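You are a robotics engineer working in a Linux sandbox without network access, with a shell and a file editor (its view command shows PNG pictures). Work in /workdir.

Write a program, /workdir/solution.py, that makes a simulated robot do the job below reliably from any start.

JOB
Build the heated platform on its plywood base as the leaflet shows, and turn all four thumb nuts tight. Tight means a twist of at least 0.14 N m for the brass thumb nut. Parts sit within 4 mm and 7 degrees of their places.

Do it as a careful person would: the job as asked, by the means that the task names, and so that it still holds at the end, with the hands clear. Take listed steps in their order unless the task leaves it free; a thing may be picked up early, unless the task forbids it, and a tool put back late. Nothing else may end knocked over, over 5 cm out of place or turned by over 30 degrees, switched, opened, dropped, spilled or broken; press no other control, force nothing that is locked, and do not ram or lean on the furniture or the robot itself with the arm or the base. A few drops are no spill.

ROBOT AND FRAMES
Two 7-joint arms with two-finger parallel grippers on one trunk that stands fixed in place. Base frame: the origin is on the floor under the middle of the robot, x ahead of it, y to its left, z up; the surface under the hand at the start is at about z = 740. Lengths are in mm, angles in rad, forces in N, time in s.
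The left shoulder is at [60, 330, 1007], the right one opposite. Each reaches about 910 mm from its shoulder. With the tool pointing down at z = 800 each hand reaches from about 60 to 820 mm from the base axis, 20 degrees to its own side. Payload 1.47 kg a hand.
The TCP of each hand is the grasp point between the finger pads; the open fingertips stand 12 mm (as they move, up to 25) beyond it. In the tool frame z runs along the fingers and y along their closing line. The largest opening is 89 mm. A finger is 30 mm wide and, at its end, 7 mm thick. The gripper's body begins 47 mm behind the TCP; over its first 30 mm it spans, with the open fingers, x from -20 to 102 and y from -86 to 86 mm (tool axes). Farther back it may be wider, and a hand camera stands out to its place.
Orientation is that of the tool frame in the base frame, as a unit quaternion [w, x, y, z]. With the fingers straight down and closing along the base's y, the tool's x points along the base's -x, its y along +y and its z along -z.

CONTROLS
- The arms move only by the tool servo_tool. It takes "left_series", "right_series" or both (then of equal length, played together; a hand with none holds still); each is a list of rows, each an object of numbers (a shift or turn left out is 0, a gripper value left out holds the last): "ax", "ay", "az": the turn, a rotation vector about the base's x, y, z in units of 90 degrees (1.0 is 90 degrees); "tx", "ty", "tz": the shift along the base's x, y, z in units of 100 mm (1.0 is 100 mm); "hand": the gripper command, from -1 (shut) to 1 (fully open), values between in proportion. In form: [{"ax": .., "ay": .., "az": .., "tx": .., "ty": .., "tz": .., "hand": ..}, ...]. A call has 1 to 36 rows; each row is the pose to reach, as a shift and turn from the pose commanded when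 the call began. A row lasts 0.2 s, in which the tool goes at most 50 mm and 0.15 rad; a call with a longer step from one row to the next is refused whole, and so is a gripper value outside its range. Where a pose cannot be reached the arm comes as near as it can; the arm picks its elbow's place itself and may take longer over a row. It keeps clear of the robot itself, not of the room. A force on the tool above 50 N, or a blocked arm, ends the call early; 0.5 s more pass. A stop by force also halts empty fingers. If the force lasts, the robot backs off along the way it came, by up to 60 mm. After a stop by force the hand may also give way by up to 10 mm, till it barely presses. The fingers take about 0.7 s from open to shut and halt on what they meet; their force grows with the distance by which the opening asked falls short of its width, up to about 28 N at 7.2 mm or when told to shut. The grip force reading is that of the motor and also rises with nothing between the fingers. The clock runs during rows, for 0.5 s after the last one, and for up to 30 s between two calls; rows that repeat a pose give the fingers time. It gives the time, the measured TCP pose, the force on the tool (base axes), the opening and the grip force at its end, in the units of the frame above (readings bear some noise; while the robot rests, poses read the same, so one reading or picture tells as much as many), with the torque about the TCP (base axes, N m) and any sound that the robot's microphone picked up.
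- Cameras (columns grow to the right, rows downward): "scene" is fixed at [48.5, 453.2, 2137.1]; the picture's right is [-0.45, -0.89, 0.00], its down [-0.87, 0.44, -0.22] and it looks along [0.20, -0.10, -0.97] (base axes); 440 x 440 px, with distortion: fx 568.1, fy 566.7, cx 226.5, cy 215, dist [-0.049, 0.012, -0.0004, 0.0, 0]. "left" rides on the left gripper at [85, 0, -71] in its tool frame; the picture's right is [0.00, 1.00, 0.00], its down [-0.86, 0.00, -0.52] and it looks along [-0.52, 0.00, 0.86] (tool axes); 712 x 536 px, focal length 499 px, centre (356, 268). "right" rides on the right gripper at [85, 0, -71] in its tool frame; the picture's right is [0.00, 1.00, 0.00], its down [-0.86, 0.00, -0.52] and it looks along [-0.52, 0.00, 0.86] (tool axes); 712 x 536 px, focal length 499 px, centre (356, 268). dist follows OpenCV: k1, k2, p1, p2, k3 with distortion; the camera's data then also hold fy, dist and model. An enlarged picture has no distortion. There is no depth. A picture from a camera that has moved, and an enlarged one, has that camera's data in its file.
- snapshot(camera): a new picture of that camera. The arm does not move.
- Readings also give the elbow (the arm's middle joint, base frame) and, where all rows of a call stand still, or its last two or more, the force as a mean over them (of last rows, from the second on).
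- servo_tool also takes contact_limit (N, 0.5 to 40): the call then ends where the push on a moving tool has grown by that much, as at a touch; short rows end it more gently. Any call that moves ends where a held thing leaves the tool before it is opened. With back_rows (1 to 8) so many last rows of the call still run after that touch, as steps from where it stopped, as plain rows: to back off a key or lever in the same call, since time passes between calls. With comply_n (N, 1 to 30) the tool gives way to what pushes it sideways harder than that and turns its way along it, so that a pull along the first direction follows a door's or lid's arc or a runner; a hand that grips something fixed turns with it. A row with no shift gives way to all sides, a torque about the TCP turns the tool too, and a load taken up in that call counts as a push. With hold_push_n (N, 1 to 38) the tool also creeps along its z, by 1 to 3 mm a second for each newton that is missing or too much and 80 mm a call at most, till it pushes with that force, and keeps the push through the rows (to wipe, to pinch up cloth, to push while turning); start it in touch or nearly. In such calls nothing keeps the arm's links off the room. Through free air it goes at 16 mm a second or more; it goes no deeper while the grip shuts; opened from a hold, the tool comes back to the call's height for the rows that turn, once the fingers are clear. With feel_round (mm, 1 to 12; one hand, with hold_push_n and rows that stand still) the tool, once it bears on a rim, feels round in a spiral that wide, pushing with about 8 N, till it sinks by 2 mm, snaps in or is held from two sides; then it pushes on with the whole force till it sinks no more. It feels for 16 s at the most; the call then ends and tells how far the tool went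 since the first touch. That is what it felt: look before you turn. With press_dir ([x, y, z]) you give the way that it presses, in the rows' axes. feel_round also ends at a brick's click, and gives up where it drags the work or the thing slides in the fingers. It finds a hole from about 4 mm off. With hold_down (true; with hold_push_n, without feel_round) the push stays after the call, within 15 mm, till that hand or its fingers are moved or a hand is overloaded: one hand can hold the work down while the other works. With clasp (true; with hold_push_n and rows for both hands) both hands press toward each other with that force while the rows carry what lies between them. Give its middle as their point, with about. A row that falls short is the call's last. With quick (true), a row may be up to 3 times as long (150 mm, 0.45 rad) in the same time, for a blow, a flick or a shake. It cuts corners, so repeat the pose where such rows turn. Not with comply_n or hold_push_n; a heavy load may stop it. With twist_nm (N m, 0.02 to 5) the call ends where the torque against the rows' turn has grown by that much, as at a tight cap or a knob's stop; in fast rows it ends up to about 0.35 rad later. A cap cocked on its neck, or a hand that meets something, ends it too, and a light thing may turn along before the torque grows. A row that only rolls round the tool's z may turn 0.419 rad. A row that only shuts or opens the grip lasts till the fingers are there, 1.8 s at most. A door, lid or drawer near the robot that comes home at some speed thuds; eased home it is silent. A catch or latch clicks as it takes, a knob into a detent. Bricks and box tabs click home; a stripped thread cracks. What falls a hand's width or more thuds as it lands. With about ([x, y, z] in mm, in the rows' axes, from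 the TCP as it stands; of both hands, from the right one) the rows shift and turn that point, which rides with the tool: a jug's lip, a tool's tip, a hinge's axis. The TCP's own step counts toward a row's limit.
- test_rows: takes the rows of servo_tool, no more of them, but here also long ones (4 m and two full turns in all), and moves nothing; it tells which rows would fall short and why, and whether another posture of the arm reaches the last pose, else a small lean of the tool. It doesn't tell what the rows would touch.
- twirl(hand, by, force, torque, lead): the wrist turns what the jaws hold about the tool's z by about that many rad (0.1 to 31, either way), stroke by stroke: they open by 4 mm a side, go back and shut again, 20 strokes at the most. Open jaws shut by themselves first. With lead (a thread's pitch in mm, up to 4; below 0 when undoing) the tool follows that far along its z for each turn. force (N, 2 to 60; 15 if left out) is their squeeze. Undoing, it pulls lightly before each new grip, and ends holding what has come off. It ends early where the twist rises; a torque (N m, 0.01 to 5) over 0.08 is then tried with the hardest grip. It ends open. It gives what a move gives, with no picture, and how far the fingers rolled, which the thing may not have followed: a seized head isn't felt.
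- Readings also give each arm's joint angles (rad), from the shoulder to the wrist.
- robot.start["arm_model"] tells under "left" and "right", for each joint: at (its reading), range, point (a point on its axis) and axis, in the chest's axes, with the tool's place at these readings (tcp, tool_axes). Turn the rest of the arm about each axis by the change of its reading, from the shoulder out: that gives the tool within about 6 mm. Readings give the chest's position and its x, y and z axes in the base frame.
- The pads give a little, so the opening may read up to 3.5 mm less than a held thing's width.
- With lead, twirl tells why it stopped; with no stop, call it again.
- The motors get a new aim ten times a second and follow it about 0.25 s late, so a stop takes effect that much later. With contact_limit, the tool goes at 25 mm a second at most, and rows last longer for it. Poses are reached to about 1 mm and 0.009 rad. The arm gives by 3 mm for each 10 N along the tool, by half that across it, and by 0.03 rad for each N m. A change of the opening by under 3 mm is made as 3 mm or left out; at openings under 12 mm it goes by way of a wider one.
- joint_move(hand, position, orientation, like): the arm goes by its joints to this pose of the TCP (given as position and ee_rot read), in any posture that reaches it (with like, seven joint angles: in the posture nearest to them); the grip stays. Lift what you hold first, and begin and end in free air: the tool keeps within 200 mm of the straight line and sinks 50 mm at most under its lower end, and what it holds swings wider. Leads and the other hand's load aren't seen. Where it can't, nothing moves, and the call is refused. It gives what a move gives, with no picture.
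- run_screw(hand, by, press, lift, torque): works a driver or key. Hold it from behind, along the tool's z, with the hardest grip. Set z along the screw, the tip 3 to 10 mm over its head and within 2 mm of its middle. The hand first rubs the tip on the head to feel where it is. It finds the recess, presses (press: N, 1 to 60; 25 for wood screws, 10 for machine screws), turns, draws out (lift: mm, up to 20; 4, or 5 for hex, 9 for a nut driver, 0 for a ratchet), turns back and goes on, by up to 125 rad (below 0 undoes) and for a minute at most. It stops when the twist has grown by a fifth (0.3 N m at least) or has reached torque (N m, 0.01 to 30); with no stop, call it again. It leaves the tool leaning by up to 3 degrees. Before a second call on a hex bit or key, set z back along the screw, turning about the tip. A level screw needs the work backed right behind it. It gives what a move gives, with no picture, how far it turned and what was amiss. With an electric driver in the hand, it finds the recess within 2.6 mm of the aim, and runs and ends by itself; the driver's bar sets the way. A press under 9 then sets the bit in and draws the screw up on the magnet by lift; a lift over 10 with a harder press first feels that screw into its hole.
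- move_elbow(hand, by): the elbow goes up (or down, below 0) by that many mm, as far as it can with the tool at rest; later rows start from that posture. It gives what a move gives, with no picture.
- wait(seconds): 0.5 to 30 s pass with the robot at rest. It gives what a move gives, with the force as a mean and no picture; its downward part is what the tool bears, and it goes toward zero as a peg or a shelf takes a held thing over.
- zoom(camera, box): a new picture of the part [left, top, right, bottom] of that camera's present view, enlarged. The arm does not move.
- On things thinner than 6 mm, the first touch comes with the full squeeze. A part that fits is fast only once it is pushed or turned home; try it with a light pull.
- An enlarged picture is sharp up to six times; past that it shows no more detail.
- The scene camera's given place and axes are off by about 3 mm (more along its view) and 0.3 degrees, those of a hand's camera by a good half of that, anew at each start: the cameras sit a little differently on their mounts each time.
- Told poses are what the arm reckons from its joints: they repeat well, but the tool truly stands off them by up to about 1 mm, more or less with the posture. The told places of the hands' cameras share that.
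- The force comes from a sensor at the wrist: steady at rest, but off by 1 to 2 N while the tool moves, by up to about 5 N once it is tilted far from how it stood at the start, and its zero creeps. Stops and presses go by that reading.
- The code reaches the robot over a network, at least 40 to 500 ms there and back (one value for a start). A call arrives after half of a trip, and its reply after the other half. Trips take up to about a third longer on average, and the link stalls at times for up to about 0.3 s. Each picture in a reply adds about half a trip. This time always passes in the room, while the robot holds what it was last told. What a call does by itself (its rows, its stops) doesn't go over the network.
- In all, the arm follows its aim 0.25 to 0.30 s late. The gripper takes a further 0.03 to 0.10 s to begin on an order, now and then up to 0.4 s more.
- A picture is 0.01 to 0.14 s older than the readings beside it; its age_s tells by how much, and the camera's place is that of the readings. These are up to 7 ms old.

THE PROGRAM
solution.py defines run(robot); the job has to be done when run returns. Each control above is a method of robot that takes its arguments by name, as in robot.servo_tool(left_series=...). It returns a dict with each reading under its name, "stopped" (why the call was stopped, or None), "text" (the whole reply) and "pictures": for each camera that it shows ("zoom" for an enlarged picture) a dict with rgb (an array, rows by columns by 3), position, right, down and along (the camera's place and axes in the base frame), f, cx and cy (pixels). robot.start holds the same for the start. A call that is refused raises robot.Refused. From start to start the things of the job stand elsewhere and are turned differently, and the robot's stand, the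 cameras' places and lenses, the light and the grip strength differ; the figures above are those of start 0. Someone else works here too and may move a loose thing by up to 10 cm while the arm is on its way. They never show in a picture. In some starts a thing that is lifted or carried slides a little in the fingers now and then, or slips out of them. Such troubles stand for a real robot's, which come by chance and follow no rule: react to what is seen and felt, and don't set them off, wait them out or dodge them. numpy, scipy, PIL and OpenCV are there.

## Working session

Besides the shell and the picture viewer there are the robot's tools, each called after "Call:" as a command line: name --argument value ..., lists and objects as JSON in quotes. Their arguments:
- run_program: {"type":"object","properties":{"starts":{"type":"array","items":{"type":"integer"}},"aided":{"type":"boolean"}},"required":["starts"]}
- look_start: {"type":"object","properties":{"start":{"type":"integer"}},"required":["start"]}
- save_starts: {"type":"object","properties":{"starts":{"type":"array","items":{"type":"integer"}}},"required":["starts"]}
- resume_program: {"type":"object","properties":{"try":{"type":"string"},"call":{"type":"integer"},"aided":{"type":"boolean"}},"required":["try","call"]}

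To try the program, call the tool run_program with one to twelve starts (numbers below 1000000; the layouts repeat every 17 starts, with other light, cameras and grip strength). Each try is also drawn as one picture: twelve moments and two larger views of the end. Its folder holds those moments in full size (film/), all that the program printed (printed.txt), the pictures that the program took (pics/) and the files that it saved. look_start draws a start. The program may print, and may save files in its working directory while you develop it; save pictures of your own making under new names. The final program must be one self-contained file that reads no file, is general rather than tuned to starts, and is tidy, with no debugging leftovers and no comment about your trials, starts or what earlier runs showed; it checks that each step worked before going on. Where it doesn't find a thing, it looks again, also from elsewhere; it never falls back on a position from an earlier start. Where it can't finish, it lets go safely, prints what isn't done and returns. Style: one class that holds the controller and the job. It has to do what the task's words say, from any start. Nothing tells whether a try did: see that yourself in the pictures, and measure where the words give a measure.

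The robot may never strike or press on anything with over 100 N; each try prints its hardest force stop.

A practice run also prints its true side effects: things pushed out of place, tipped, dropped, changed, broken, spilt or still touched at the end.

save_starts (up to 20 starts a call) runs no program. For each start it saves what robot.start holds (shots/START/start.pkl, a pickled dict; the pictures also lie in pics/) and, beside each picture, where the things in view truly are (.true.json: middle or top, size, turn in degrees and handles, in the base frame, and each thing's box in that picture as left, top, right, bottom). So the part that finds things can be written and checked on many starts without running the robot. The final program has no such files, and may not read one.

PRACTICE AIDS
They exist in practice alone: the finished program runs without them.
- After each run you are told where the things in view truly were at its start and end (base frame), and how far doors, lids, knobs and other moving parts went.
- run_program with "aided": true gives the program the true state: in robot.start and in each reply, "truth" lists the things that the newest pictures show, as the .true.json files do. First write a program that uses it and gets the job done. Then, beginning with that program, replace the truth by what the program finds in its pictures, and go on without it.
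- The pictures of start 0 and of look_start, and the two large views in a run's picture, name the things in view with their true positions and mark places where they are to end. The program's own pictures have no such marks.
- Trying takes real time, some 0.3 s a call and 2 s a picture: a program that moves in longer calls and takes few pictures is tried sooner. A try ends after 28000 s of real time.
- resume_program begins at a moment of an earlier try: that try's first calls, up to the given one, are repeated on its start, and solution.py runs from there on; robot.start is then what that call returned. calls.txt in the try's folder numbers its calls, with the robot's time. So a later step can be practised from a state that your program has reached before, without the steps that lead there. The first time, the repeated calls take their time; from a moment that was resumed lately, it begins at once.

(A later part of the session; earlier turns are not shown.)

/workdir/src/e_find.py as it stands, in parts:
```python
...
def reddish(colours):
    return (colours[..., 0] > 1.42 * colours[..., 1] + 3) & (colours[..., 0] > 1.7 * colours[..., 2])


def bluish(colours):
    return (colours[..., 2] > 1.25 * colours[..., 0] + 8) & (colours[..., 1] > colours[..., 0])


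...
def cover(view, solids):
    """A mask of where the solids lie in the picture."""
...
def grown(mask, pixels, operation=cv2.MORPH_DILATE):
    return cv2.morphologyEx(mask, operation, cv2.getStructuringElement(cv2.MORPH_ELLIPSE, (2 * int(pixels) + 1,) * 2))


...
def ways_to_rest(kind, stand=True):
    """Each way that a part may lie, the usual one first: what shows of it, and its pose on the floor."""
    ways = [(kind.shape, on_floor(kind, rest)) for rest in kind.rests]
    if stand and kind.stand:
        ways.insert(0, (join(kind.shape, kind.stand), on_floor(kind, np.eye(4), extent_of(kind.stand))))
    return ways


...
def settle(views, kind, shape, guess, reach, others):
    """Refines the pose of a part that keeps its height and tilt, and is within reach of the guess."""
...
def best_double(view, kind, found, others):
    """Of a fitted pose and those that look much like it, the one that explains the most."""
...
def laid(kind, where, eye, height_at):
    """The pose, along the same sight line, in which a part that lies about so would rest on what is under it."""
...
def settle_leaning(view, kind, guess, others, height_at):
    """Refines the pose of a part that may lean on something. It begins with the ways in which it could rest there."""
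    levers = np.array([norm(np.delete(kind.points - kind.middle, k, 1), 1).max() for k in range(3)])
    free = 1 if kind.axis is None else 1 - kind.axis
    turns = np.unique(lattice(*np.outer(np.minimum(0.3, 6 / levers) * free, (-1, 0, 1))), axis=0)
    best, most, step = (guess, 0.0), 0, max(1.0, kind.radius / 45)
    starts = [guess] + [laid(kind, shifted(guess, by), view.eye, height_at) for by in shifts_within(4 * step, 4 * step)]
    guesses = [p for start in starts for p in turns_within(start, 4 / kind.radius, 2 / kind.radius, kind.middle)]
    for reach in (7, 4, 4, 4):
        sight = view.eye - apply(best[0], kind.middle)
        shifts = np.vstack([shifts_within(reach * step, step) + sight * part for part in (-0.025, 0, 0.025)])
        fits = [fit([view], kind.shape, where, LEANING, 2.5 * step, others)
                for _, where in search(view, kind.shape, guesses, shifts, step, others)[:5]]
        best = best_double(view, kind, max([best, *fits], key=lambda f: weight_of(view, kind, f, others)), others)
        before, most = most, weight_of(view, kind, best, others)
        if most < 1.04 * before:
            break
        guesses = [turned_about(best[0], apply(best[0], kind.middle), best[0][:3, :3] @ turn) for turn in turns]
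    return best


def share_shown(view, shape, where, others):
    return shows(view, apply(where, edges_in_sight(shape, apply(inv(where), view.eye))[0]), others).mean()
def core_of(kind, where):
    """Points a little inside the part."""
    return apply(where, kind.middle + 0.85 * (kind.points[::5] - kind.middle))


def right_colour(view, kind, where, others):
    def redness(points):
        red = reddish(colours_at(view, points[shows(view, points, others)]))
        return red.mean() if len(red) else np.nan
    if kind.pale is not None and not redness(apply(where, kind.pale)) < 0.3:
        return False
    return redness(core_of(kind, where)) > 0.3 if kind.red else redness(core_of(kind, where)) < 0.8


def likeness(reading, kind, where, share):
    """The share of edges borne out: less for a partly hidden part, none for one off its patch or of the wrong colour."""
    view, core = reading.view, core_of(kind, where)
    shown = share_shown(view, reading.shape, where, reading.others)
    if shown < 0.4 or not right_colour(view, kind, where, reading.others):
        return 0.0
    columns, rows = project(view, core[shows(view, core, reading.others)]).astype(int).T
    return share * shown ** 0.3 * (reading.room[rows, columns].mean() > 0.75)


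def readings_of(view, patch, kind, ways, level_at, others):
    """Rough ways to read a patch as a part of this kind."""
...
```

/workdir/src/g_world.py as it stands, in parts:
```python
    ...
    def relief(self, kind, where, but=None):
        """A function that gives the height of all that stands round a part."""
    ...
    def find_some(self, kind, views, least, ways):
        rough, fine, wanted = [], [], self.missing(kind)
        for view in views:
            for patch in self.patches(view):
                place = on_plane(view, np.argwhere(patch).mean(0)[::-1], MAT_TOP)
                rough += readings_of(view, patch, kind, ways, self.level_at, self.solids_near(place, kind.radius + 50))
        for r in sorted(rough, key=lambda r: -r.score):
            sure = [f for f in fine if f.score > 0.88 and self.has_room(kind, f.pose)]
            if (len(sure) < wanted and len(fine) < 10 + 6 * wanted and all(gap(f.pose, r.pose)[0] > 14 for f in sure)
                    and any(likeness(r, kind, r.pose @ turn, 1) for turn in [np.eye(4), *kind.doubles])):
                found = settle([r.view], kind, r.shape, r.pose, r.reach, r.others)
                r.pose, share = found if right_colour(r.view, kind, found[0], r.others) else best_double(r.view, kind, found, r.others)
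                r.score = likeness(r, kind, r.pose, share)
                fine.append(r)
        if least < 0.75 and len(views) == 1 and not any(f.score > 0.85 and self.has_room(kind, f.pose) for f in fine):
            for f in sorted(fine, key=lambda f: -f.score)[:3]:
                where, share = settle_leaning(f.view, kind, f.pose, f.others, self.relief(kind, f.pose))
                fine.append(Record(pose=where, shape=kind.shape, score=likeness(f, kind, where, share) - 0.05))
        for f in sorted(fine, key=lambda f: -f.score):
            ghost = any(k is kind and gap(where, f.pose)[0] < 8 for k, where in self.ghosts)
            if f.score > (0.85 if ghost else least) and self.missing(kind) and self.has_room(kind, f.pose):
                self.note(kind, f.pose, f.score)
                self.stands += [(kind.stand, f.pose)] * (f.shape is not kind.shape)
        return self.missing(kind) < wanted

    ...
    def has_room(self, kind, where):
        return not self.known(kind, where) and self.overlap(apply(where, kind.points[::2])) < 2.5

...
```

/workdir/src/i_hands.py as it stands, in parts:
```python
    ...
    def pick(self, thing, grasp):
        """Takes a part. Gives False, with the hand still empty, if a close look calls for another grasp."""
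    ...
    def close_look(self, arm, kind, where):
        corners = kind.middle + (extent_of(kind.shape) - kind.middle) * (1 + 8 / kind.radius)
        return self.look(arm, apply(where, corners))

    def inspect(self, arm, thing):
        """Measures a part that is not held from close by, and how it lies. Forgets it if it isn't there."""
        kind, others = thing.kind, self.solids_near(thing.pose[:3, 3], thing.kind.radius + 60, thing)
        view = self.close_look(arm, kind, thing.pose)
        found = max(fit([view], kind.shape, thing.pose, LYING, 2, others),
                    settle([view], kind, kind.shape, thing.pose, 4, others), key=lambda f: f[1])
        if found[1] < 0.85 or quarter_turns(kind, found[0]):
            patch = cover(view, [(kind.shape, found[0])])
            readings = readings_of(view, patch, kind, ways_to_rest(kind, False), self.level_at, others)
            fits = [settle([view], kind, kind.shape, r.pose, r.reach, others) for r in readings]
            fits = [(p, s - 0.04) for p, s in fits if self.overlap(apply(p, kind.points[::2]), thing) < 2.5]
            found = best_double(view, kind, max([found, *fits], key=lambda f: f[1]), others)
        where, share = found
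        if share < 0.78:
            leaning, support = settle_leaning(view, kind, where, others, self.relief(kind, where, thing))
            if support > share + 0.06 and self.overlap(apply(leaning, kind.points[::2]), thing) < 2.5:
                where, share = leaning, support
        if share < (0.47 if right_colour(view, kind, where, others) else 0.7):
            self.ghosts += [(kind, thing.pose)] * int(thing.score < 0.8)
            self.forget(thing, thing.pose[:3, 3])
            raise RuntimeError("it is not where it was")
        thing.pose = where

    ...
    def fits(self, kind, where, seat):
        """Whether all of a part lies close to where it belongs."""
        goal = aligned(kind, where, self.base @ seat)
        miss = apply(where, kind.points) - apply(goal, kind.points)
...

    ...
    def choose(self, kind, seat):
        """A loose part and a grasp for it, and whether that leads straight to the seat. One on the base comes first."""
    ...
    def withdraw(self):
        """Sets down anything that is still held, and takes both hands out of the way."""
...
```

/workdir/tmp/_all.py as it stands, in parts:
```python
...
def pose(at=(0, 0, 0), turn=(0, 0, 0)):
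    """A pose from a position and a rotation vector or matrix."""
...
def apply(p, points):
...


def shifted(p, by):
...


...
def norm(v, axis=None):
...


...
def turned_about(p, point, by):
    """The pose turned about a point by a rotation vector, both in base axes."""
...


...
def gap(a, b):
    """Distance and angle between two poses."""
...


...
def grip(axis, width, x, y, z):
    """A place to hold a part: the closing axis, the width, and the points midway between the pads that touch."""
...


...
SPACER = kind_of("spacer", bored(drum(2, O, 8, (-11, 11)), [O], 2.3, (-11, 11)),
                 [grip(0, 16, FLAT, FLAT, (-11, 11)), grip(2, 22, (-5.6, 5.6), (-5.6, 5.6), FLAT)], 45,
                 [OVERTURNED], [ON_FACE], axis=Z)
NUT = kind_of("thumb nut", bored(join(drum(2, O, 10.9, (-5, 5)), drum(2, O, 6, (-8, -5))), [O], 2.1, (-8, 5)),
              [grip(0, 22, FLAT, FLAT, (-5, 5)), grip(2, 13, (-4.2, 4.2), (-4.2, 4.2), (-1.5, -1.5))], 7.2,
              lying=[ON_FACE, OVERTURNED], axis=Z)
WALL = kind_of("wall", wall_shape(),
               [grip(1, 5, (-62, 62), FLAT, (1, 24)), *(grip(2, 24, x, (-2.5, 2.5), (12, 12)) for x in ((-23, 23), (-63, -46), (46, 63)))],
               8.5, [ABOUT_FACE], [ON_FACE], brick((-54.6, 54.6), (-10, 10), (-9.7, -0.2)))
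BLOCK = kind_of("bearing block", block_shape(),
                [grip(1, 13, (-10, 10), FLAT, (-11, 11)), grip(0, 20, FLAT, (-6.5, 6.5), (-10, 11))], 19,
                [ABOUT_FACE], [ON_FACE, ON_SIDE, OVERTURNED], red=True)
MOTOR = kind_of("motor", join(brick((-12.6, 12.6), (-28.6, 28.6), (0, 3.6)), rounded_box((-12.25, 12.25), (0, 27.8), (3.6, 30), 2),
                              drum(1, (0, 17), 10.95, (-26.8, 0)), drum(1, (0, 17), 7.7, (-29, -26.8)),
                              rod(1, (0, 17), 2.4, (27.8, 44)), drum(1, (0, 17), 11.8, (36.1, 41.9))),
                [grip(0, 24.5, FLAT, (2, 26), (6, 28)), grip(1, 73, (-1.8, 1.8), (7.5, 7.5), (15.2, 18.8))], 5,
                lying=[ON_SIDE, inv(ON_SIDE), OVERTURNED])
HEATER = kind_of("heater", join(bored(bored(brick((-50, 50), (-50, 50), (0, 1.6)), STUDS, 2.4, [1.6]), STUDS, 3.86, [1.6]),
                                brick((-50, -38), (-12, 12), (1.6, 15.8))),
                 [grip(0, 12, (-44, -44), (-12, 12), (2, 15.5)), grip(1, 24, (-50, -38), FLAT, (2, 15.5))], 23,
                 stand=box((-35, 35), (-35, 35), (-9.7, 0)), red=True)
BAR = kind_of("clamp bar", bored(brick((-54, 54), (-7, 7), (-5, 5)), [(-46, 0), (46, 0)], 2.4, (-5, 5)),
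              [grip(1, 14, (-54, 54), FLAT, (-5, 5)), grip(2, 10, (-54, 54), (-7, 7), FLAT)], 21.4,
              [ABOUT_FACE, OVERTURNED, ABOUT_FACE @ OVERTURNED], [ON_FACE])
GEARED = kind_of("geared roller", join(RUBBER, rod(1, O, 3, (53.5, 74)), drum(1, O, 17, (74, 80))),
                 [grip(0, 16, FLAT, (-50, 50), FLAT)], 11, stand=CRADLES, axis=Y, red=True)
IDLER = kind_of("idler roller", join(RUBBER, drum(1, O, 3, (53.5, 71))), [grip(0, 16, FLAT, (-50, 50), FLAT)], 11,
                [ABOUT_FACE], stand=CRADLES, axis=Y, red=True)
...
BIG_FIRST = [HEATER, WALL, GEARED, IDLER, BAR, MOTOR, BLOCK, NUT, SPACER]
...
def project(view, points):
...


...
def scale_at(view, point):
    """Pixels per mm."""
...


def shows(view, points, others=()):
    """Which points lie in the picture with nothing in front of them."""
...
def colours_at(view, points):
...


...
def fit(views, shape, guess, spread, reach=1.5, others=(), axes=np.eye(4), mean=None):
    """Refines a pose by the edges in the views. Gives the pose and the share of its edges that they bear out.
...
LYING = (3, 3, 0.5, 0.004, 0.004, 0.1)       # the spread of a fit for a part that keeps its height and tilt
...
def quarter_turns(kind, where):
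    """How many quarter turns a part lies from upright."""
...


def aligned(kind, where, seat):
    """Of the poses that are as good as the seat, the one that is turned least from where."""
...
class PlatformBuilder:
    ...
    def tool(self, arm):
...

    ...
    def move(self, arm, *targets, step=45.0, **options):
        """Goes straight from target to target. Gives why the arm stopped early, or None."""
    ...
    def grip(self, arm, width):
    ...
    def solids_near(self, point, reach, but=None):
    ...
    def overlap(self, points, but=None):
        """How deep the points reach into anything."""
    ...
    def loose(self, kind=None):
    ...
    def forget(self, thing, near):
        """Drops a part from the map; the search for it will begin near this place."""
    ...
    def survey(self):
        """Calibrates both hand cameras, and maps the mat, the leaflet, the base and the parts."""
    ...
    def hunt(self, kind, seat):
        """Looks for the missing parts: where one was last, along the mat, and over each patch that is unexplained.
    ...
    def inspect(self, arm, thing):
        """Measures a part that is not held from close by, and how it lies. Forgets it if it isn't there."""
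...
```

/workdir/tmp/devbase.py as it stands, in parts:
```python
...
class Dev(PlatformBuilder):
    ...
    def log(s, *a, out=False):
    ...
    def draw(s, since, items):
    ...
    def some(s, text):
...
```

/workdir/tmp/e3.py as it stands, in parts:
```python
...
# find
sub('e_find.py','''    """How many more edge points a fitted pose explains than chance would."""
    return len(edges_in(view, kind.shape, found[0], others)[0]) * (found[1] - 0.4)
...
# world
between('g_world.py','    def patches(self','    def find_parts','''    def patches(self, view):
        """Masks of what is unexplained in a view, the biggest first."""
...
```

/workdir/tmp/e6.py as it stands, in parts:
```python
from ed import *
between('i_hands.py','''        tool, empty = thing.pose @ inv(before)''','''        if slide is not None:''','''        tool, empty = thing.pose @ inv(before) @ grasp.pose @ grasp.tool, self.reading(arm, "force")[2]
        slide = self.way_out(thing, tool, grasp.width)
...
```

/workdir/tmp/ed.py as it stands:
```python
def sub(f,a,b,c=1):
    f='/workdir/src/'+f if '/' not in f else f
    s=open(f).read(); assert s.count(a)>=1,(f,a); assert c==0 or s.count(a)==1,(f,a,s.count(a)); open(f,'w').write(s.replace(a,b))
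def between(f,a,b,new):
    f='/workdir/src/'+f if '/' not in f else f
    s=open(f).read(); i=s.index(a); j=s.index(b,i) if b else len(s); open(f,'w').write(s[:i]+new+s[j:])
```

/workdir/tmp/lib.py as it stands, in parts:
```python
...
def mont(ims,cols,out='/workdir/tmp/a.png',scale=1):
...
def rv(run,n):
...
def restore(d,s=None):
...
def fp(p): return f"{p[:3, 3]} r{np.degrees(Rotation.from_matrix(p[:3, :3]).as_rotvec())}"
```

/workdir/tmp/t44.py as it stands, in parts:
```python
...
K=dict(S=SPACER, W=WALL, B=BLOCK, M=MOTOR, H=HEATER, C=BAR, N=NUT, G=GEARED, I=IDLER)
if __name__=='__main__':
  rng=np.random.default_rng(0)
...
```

```bash
cd /workdir/tmp && cat > t45.py <<'E'
from lib import *
import re
NAMES={k.name:k for k in BIG_FIRST}
def replay(run,n,kind):
    v=rv(run,n); b=restore(v.state); b.close_look=lambda *a:v
    c=[t for t in b.things if t.kind is kind]
    th=min(c,key=lambda t:norm(project(v,apply(t.pose,kind.middle))-v.size/2)+gap(t.pose,v.tool)[0]*3); before=th.pose
    try: b.inspect(b.arms[0],th)
    except RuntimeError as e: return v,b,th,before,None
    return v,b,th,before,th.pose
if __name__=='__main__':
  for run in sys.argv[1:]:
    cnt=0; t0=time.time()
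    for l in open(f'/workdir/runs/{run}/log.txt'):
        m=re.match(r'\[(\d+) \d+s\]   inspect ([a-z ]+) \[(.*?)\] r\[(.*?)\]',l)
        if not m: continue
        n=int(m[1]); kind=NAMES[m[2]]; old=pose(np.fromstring(m[3],sep=' '),np.radians(np.fromstring(m[4],sep=' ')))
        v,b,th,before,new=replay(run,n,kind); cnt+=1
        if new is None: print(run,n,kind.name,'gone', 'old same' if gap(old,before)[0]<0.02 else 'OLD FOUND'); continue
        d=gap(aligned(kind,old,new),old)
        if d[0]>0.7 or d[1]>0.04: print(run,n,kind.name,'old',fp(old),'new',fp(new),np.round(d,2))
    print(run,cnt,'%.0fs'%(time.time()-t0))
E
export OMP_NUM_THREADS=1; timeout 570 python3 t45.py 014_start28 014_start30 014_start33 014_start48 015_start35 015_start36 > o1.txt 2>&1 & timeout 570 python3 t45.py 015_start41 015_start50 016_start35 016_start39 016_start40 016_start50 > o2.txt 2>&1; wait; cat o1.txt o2.txt | cut -c1-220
```

```text
014_start28 102 bearing block gone old same
014_start28 277 thumb nut old [667.04 307.82 803.55] r[  -1.35    1.15 -110.31] new [668.52  307.888 801.14 ] r[   0.297    0.782 -119.417] [2.83 0.03]
014_start28 23 11s
014_start30 24 14s
014_start33 288 thumb nut old [520.46 -59.59 750.59] r[30.96 -2.88 -0.64] new [520.549 -59.479 748.998] r[31.307 -1.986  0.931] [1.6  0.02]
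014_start33 338 thumb nut old [407.67  78.65 755.95] r[  46.31 -173.49   -3.48] new [407.37   78.898 755.465] r[-46.472 173.804  -0.154] [0.62 0.04]
014_start33 340 thumb nut old [408.28  78.83 756.01] r[  46.24 -173.51   -3.48] new [407.599  79.321 754.951] r[-179.99     0.      -0.006] [1.35 0.04]
014_start33 364 thumb nut old [413.51  -0.3  756.68] r[ 0.74 -1.21  0.  ] new [412.709  -1.114 754.922] r[-179.993    0.      -0.003] [2.1  3.12]
014_start33 378 thumb nut old [476.79 307.6  799.67] r[ 1.16  1.94 34.76] new [477.116 307.064 798.708] r[177.278  26.106  -0.338] [1.15 3.1 ]
014_start33 30 12s
014_start48 401 thumb nut old [493.22  -6.25 759.4 ] r[-0.18  0.24  0.  ] new [492.452  -6.734 758.132] r[-0.003 -0.008  0.001] [1.56 0.01]
014_start48 28 8s
015_start35 8 1s
015_start36 21 6s
015_start41 320 thumb nut old [459.39 -11.86 750.9 ] r[89.96  0.06  0.06] new [459.064 -11.14  749.265] r[ 88.987 -12.863  10.87 ] [1.82 0.02]
015_start41 338 thumb nut old [450.75  58.68 753.84] r[-1.76 -2.41  0.02] new [450.528  59.422 757.817] r[ 0.007 -0.007  0.   ] [4.05 0.05]
015_start41 340 thumb nut old [449.4   60.05 755.89] r[ 1.8  -0.01 -0.25] new [450.463  59.066 757.855] r[-1.574 -1.249 -8.91 ] [2.44 0.06]
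015_start41 29 18s
015_start50 251 wall old [567.81 736.79 766.36] r[-14.65   2.26  -0.27] new [566.204 735.78  762.436] r[-14.608  -7.351   0.965] [4.36 0.17]
015_start50 253 wall old [562.97 738.28 770.35] r[-15.45   2.77  -0.35] new [555.267 736.256 762.994] r[-15.473   1.551  -0.177] [10.84  0.02]
015_start50 255 wall old [558.9  739.49 774.41] r[-16.27   2.83  -0.39] new [563.084 738.495 771.   ] r[-16.266  -0.237   0.05 ] [5.49 0.05]
015_start50 257 wall old [556.09 739.97 774.8 ] r[-16.8    3.41  -0.5 ] new [560.083 740.814 777.598] r[-16.789  -1.896   0.286] [4.95 0.09]
015_start50 264 wall gone OLD FOUND
015_start50 266 wall old [550.39 739.66 771.28] r[-18.43  12.12  -2.03] new [552.345 737.918 766.061] r[-18.437  10.317  -1.737] [5.84 0.03]
015_start50 12 16s
016_start35 24 5s
016_start39 321 thumb nut old [ 489.67 -113.46  750.38] r[-19.75 107.96 116.36] new [ 489.527 -114.37   750.762] r[  -3.743 -125.629  125.463] [1.   3.06]
016_start39 323 thumb nut old [ 490.19 -111.93  745.81] r[-37.12  91.21 102.01] new [ 489.722 -114.137  750.396] r[  19.592  120.475 -121.003] [5.11 3.01]
016_start39 339 thumb nut old [486.35 -40.31 757.81] r[0. 0. 0.] new [486.6   -40.651 756.82 ] r[-1.86  -2.821 -8.785] [1.08 0.06]
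016_start39 25 8s
016_start40 223 heater old [534.5  441.36 750.04] r[-0.02  0.08 89.58] new [535.366 441.098 757.463] r[  6.535   6.721 -90.283] [7.48 3.14]
016_start40 229 heater old [534.5  441.36 750.04] r[-0.02  0.08 89.58] new [535.469 444.734 757.596] r[ 6.993 -7.194 90.175] [8.33 0.16]
016_start40 325 heater old [535.09 445.58 757.7 ] r[   0.01   14.2  -179.05] new [535.113 445.567 757.743] r[  7.119   7.095 -89.412] [0.05 1.57]
016_start40 337 heater old [535.27 445.12 757.52] r[   0.03   14.22 -179.04] new [535.265 445.179 757.46 ] r[  7.115   7.126 -89.395] [0.08 1.57]
016_start40 343 heater old [535.32 445.66 757.71] r[   0.04   14.2  -179.1 ] new [535.348 445.651 757.733] r[  7.114   7.081 -89.458] [0.04 1.57]
016_start40 20 11s
016_start50 306 thumb nut old [508.41 -57.41 750.89] r[89.82 -6.51 -6.51] new [525.035 -60.012 755.443] r[ -4.472  20.294 -22.369] [17.43  1.63]
016_start50 310 thumb nut old [508.41 -57.41 750.89] r[89.82 -6.51 -6.51] new [520.782 -57.645 748.834] r[36.381 -9.25  17.873] [12.54  0.92]
016_start50 345 thumb nut old [407.4    5.93 760.67] r[-22.17 115.17 111.3 ] new [407.44    6.322 760.926] r[  -0.945 -126.846  126.855] [0.47 3.11]
016_start50 347 thumb nut old [407.47   6.11 760.89] r[-23.36 115.37 111.96] new [407.487   6.057 760.97 ] r[  24.571  112.537 -115.645] [0.1  3.13]
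016_start50 373 thumb nut old [523.33   6.63 760.83] r[-24.37 115.07 112.97] new [523.282   6.925 760.979] r[  -0.139  127.205 -127.228] [0.33 3.12]
016_start50 375 thumb nut old [523.4    6.5  760.96] r[-22.77 114.8  112.09] new [523.508   6.611 761.085] r[  23.591  112.846 -114.621] [0.2 3.1]
016_start50 387 thumb nut old [539.26  75.49 754.33] r[178.87  -0.23  -3.13] new [539.61   75.624 754.173] r[179.725  -0.001   0.794] [0.41 0.05]
016_start50 401 thumb nut old [543.2    4.32 761.1 ] r[ 18.26 102.2   84.22] new [543.02    4.099 760.753] r[ -41.22  -101.282  101.324] [0.45 3.12]
016_start50 403 thumb nut old [542.84   4.14 761.23] r[ 18.28 102.19  84.2 ] new [542.845   4.14  761.276] r[-65.754 -96.536 117.182] [0.05 3.14]
016_start50 429 thumb nut old [542.2   65.93 761.43] r[   1.27 -128.7  -124.7 ] new [542.227  65.522 761.014] r[  -1.219  126.721 -126.729] [0.58 3.11]
016_start50 37 26s
```

```bash
cd /workdir/tmp && cat > t46.py <<'E'
from t45 import *
ims=[]
for a in sys.argv[1:]:
    run,n,k=a.split(':'); kind=dict(S=SPACER, W=WALL, B=BLOCK, M=MOTOR, H=HEATER, C=BAR, N=NUT, G=GEARED, I=IDLER)[k]
    v,b,th,before,new=replay(run,int(n),kind)
    im=draw(v,[(kind.shape,before)],col=(0,0,255))
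    if new is not None: im=draw(v,[(kind.shape,new)],im); print(a,fp(new),round(fit([v],kind.shape,new,LYING,1,b.solids_near(new[:3,3],99,th))[1],2))
    ims.append(im)
mont(ims,3,scale=0.7)
E
OMP_NUM_THREADS=1 python3 t46.py 016_start50:306:N 016_start50:310:N 016_start39:339:N 015_start41:340:N 015_start50:251:W 015_start50:253:W
```

```text
016_start50:306:N [525.035 -60.012 755.443] r[ -4.472  20.294 -22.369] 0.54
016_start50:310:N [520.782 -57.645 748.834] r[36.381 -9.25  17.873] 0.84
016_start39:339:N [486.6   -40.651 756.82 ] r[-1.86  -2.821 -8.785] 0.78
015_start41:340:N [450.463  59.066 757.855] r[-1.574 -1.249 -8.91 ] 0.89
015_start50:251:W [566.204 735.78  762.436] r[-14.608  -7.351   0.965] 0.73
015_start50:253:W [555.267 736.256 762.994] r[-15.473   1.551  -0.177] 0.72
```

View /workdir/tmp/a.png

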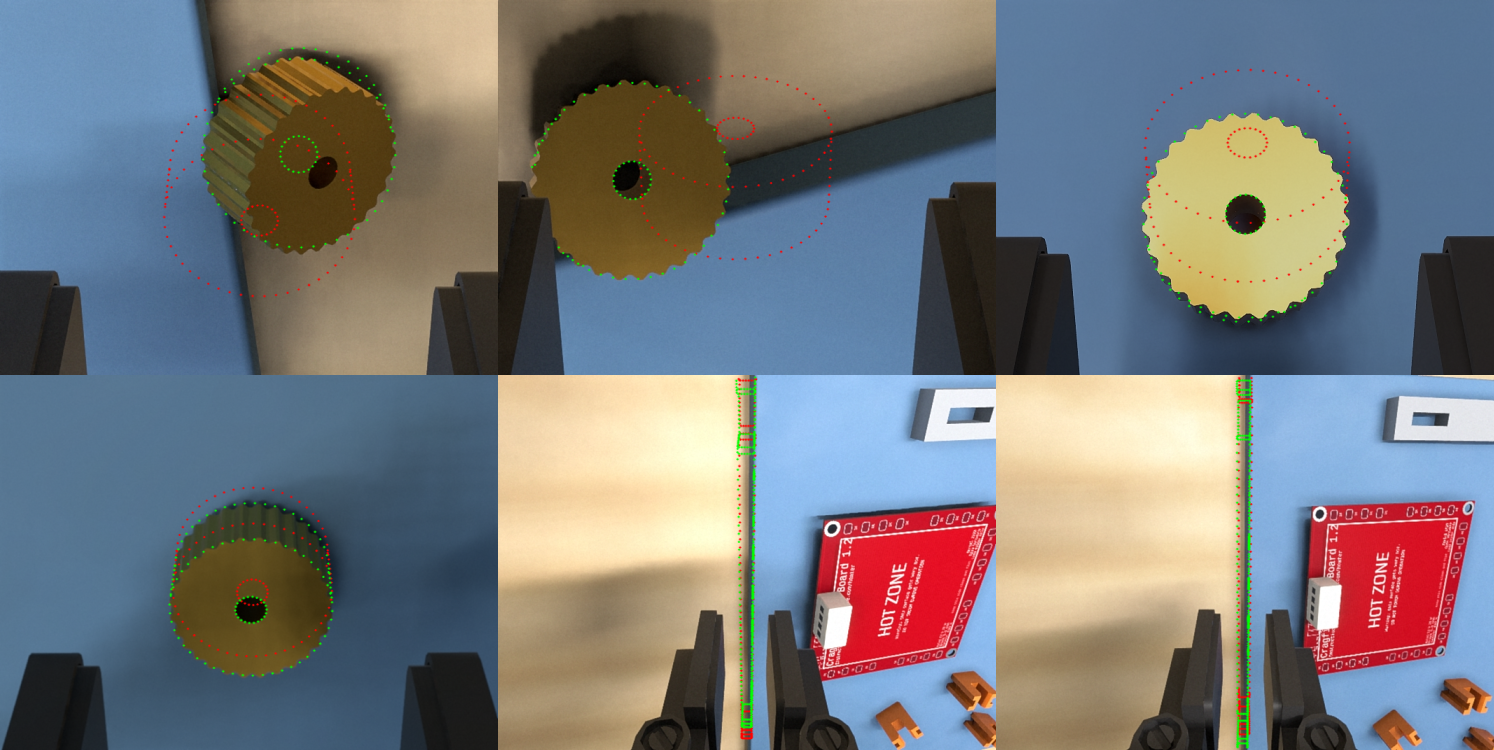

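```bash
cd /workdir/tmp && cat > e7.py <<'E'
from ed import *
between('e_find.py','def right_colour','def likeness','''def right_colour(view, kind, where, others):
    def share_of(tint, points):
        tinted = tint(colours_at(view, points[shows(view, points, others)]))
        return tinted.mean() if len(tinted) else np.nan
    if kind.pale is not None and not share_of(lambda c: reddish(c) | bluish(c), apply(where, kind.pale)) < 0.4:
        return False
    red = share_of(reddish, core_of(kind, where))
    return red > 0.3 if kind.red else red < 0.8


''')
sub('e_find.py','''    """Refines the pose of a part that may lean on something. It begins with the ways in which it could rest there."""''',
'''    """Refines the pose of a part that may lean on something, beginning with the ways in which it could rest there.

    The share that it gives is less than a fit's, as more is free, and less again for a pose in which it would not stay.
    """''')
sub('e_find.py','''for turn in turns]
    return best
''','''for turn in turns]
    where, share = best
    stays = np.abs(apply(laid(kind, where, view.eye, height_at), kind.points) - apply(where, kind.points))[:, 2].max() < 6
    return where, share - (0.05 if stays or kind.axis is not None else 0.12)
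''')
sub('g_world.py','likeness(f, kind, where, share) - 0.05)','likeness(f, kind, where, share))')
between('i_hands.py','''        found = max(fit([view], kind.shape, thing.pose, LYING''','''        if share < (0.47''','''        fits = [max(fit([view], kind.shape, thing.pose, LYING, 2, others),
                    settle([view], kind, kind.shape, thing.pose, 4, others), key=lambda f: f[1])]
        if fits[0][1] < 0.85 or quarter_turns(kind, fits[0][0]):
            patch = grown(cover(view, [(kind.shape, fits[0][0])]), 3 * scale_at(view, thing.pose[:3, 3]))
            for r in readings_of(view, patch, kind, ways_to_rest(kind, False), self.level_at, others):
                where, share = settle([view], kind, kind.shape, r.pose, r.reach, others)
                fits += [(where, share - 0.04)] * has_room(where)
            fits.sort(key=lambda f: -f[1])
            fits[0] = best_double(view, kind, fits[0], others)
        if fits[0][1] < 0.78:
            leaning = [settle_leaning(view, kind, where, others, self.relief(kind, where, thing)) for where, _ in fits[:3]]
            fits += [(where, share) for where, share in leaning if has_room(where)]
        where, share = max(fits[:1] + [f for f in fits if f[1] > fits[0][1] and f[0] is not fits[0][0]], key=lambda f: f[1])
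''')
E
python3 e7.py; sed -n '/def inspect/,/def measure_hold/p' ../src/i_hands.py
```

```text
    def inspect(self, arm, thing):
        """Measures a part that is not held from close by, and how it lies. Forgets it if it isn't there."""
        kind, others = thing.kind, self.solids_near(thing.pose[:3, 3], thing.kind.radius + 60, thing)
        view = self.close_look(arm, kind, thing.pose)
        fits = [max(fit([view], kind.shape, thing.pose, LYING, 2, others),
                    settle([view], kind, kind.shape, thing.pose, 4, others), key=lambda f: f[1])]
        if fits[0][1] < 0.85 or quarter_turns(kind, fits[0][0]):
            patch = grown(cover(view, [(kind.shape, fits[0][0])]), 3 * scale_at(view, thing.pose[:3, 3]))
            for r in readings_of(view, patch, kind, ways_to_rest(kind, False), self.level_at, others):
                where, share = settle([view], kind, kind.shape, r.pose, r.reach, others)
                fits += [(where, share - 0.04)] * has_room(where)
            fits.sort(key=lambda f: -f[1])
            fits[0] = best_double(view, kind, fits[0], others)
        if fits[0][1] < 0.78:
            leaning = [settle_leaning(view, kind, where, others, self.relief(kind, where, thing)) for where, _ in fits[:3]]
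            fits += [(where, share) for where, share in leaning if has_room(where)]
        where, share = max(fits[:1] + [f for f in fits if f[1] > fits[0][1] and f[0] is not fits[0][0]], key=lambda f: f[1])
        if share < (0.47 if right_colour(view, kind, where, others) else 0.7):
            self.ghosts += [(kind, thing.pose)] * int(thing.score < 0.8)
            self.forget(thing, thing.pose[:3, 3])
            raise RuntimeError("it is not where it was")
        thing.pose = where

    def measure_hold(self, arm, views):
```

```bash
cd /workdir/tmp && cat > e8.py <<'E'
from ed import *
between('i_hands.py','''    def inspect(self''','''        if share < (0.47''','''    def examine(self, view, thing, others):
        """The likeliest pose of a part that is about where it was, lying in any way, and the share of edges borne out."""
        def ranked(fits):
            return sorted(fits, key=lambda f: -f[1])
        def possible(fits):
            return [f for f in fits if self.overlap(apply(f[0], kind.points[::2]), thing) < 2.5]
        kind = thing.kind
        fits = ranked([fit([view], kind.shape, thing.pose, LYING, 2, others), settle([view], kind, kind.shape, thing.pose, 4, others)])[:1]
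        found = fits[0]
        if found[1] < 0.85 or quarter_turns(kind, found[0]):
            readings = readings_of(view, cover(view, [(kind.shape, found[0])]), kind, ways_to_rest(kind, False), self.level_at, others)
            fits += [(p, s - 0.04) for p, s in possible(settle([view], kind, kind.shape, r.pose, r.reach, others) for r in readings)]
            found = best_double(view, kind, ranked(fits)[0], others)
        if found[1] < 0.75:
            fits = possible(settle_leaning(view, kind, p, others, self.relief(kind, p, thing)) for p, _ in ranked(fits)[:3])
            found = ranked([found, *fits])[0]
        return found

    def inspect(self, arm, thing):
        """Measures a part that is not held from close by. Forgets it if it isn't there."""
        kind, others = thing.kind, self.solids_near(thing.pose[:3, 3], thing.kind.radius + 60, thing)
        view = self.close_look(arm, kind, thing.pose)
        where, share = self.examine(view, thing, others)
''')
E
python3 e8.py; OMP_NUM_THREADS=1 python3 t46.py 016_start50:306:N 016_start50:310:N 016_start39:339:N 016_start40:229:H 015_start50:251:W 014_start33:288:N
cat > ehand.py <<'E'

def run(robot):
    b = Dev(robot); b.tries = 7
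    rng = np.random.default_rng(b.layout)
    b.drop = lambda t: None if t.kind is BAR else int(rng.choice([2, 2, 3, 3, 4, 5]))
    b.survey()
    b.some('S0 S1 W0 W1')
    if b.loose(BAR):
        thing, g, _ = b.choose(BAR, pose((0, 46, 27)))
        if b.pick(thing, g):
            arm = g.arm; where = b.tool(arm) @ arm.hold
            up = shifted(arm.aim, 35 * Z)
            b.move(arm, up, turned_about(up, where[:3, 3] + 35 * Z, where[:3, 0] * 0.95))
            b.grip(arm, 30); arm.held = None
            b.things = [t for t in b.things if t.kind is not BAR or t is thing]; b.forget(thing, where[:3, 3])
            b.hunt(BAR, pose((0, 46, 27)))
            b.things = [t for t in b.things if t.kind is not BAR or quarter_turns(BAR, t.pose)]
            b.some('C0:-1.6')
    b.withdraw()
E
cd .. && ./mk tmp/ehand.py
```

```text
016_start50:306:N [521.051 -59.655 751.081] r[ 20.223 -33.53  107.571] 0.84
016_start50:310:N [520.62  -58.417 749.328] r[33.349 -3.711  9.813] 0.82
016_start39:339:N [485.964 -41.087 756.296] r[-5.795  4.995  9.305] 0.79
016_start40:229:H [535.47  444.741 757.579] r[  7.158   6.958 -89.422] 0.99
015_start50:251:W [566.204 735.78  762.436] r[-14.608  -7.351   0.965] 0.73
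014_start33:288:N [520.552 -59.471 749.337] r[31.84  -1.718 -0.712] 0.92
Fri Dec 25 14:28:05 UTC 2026
```

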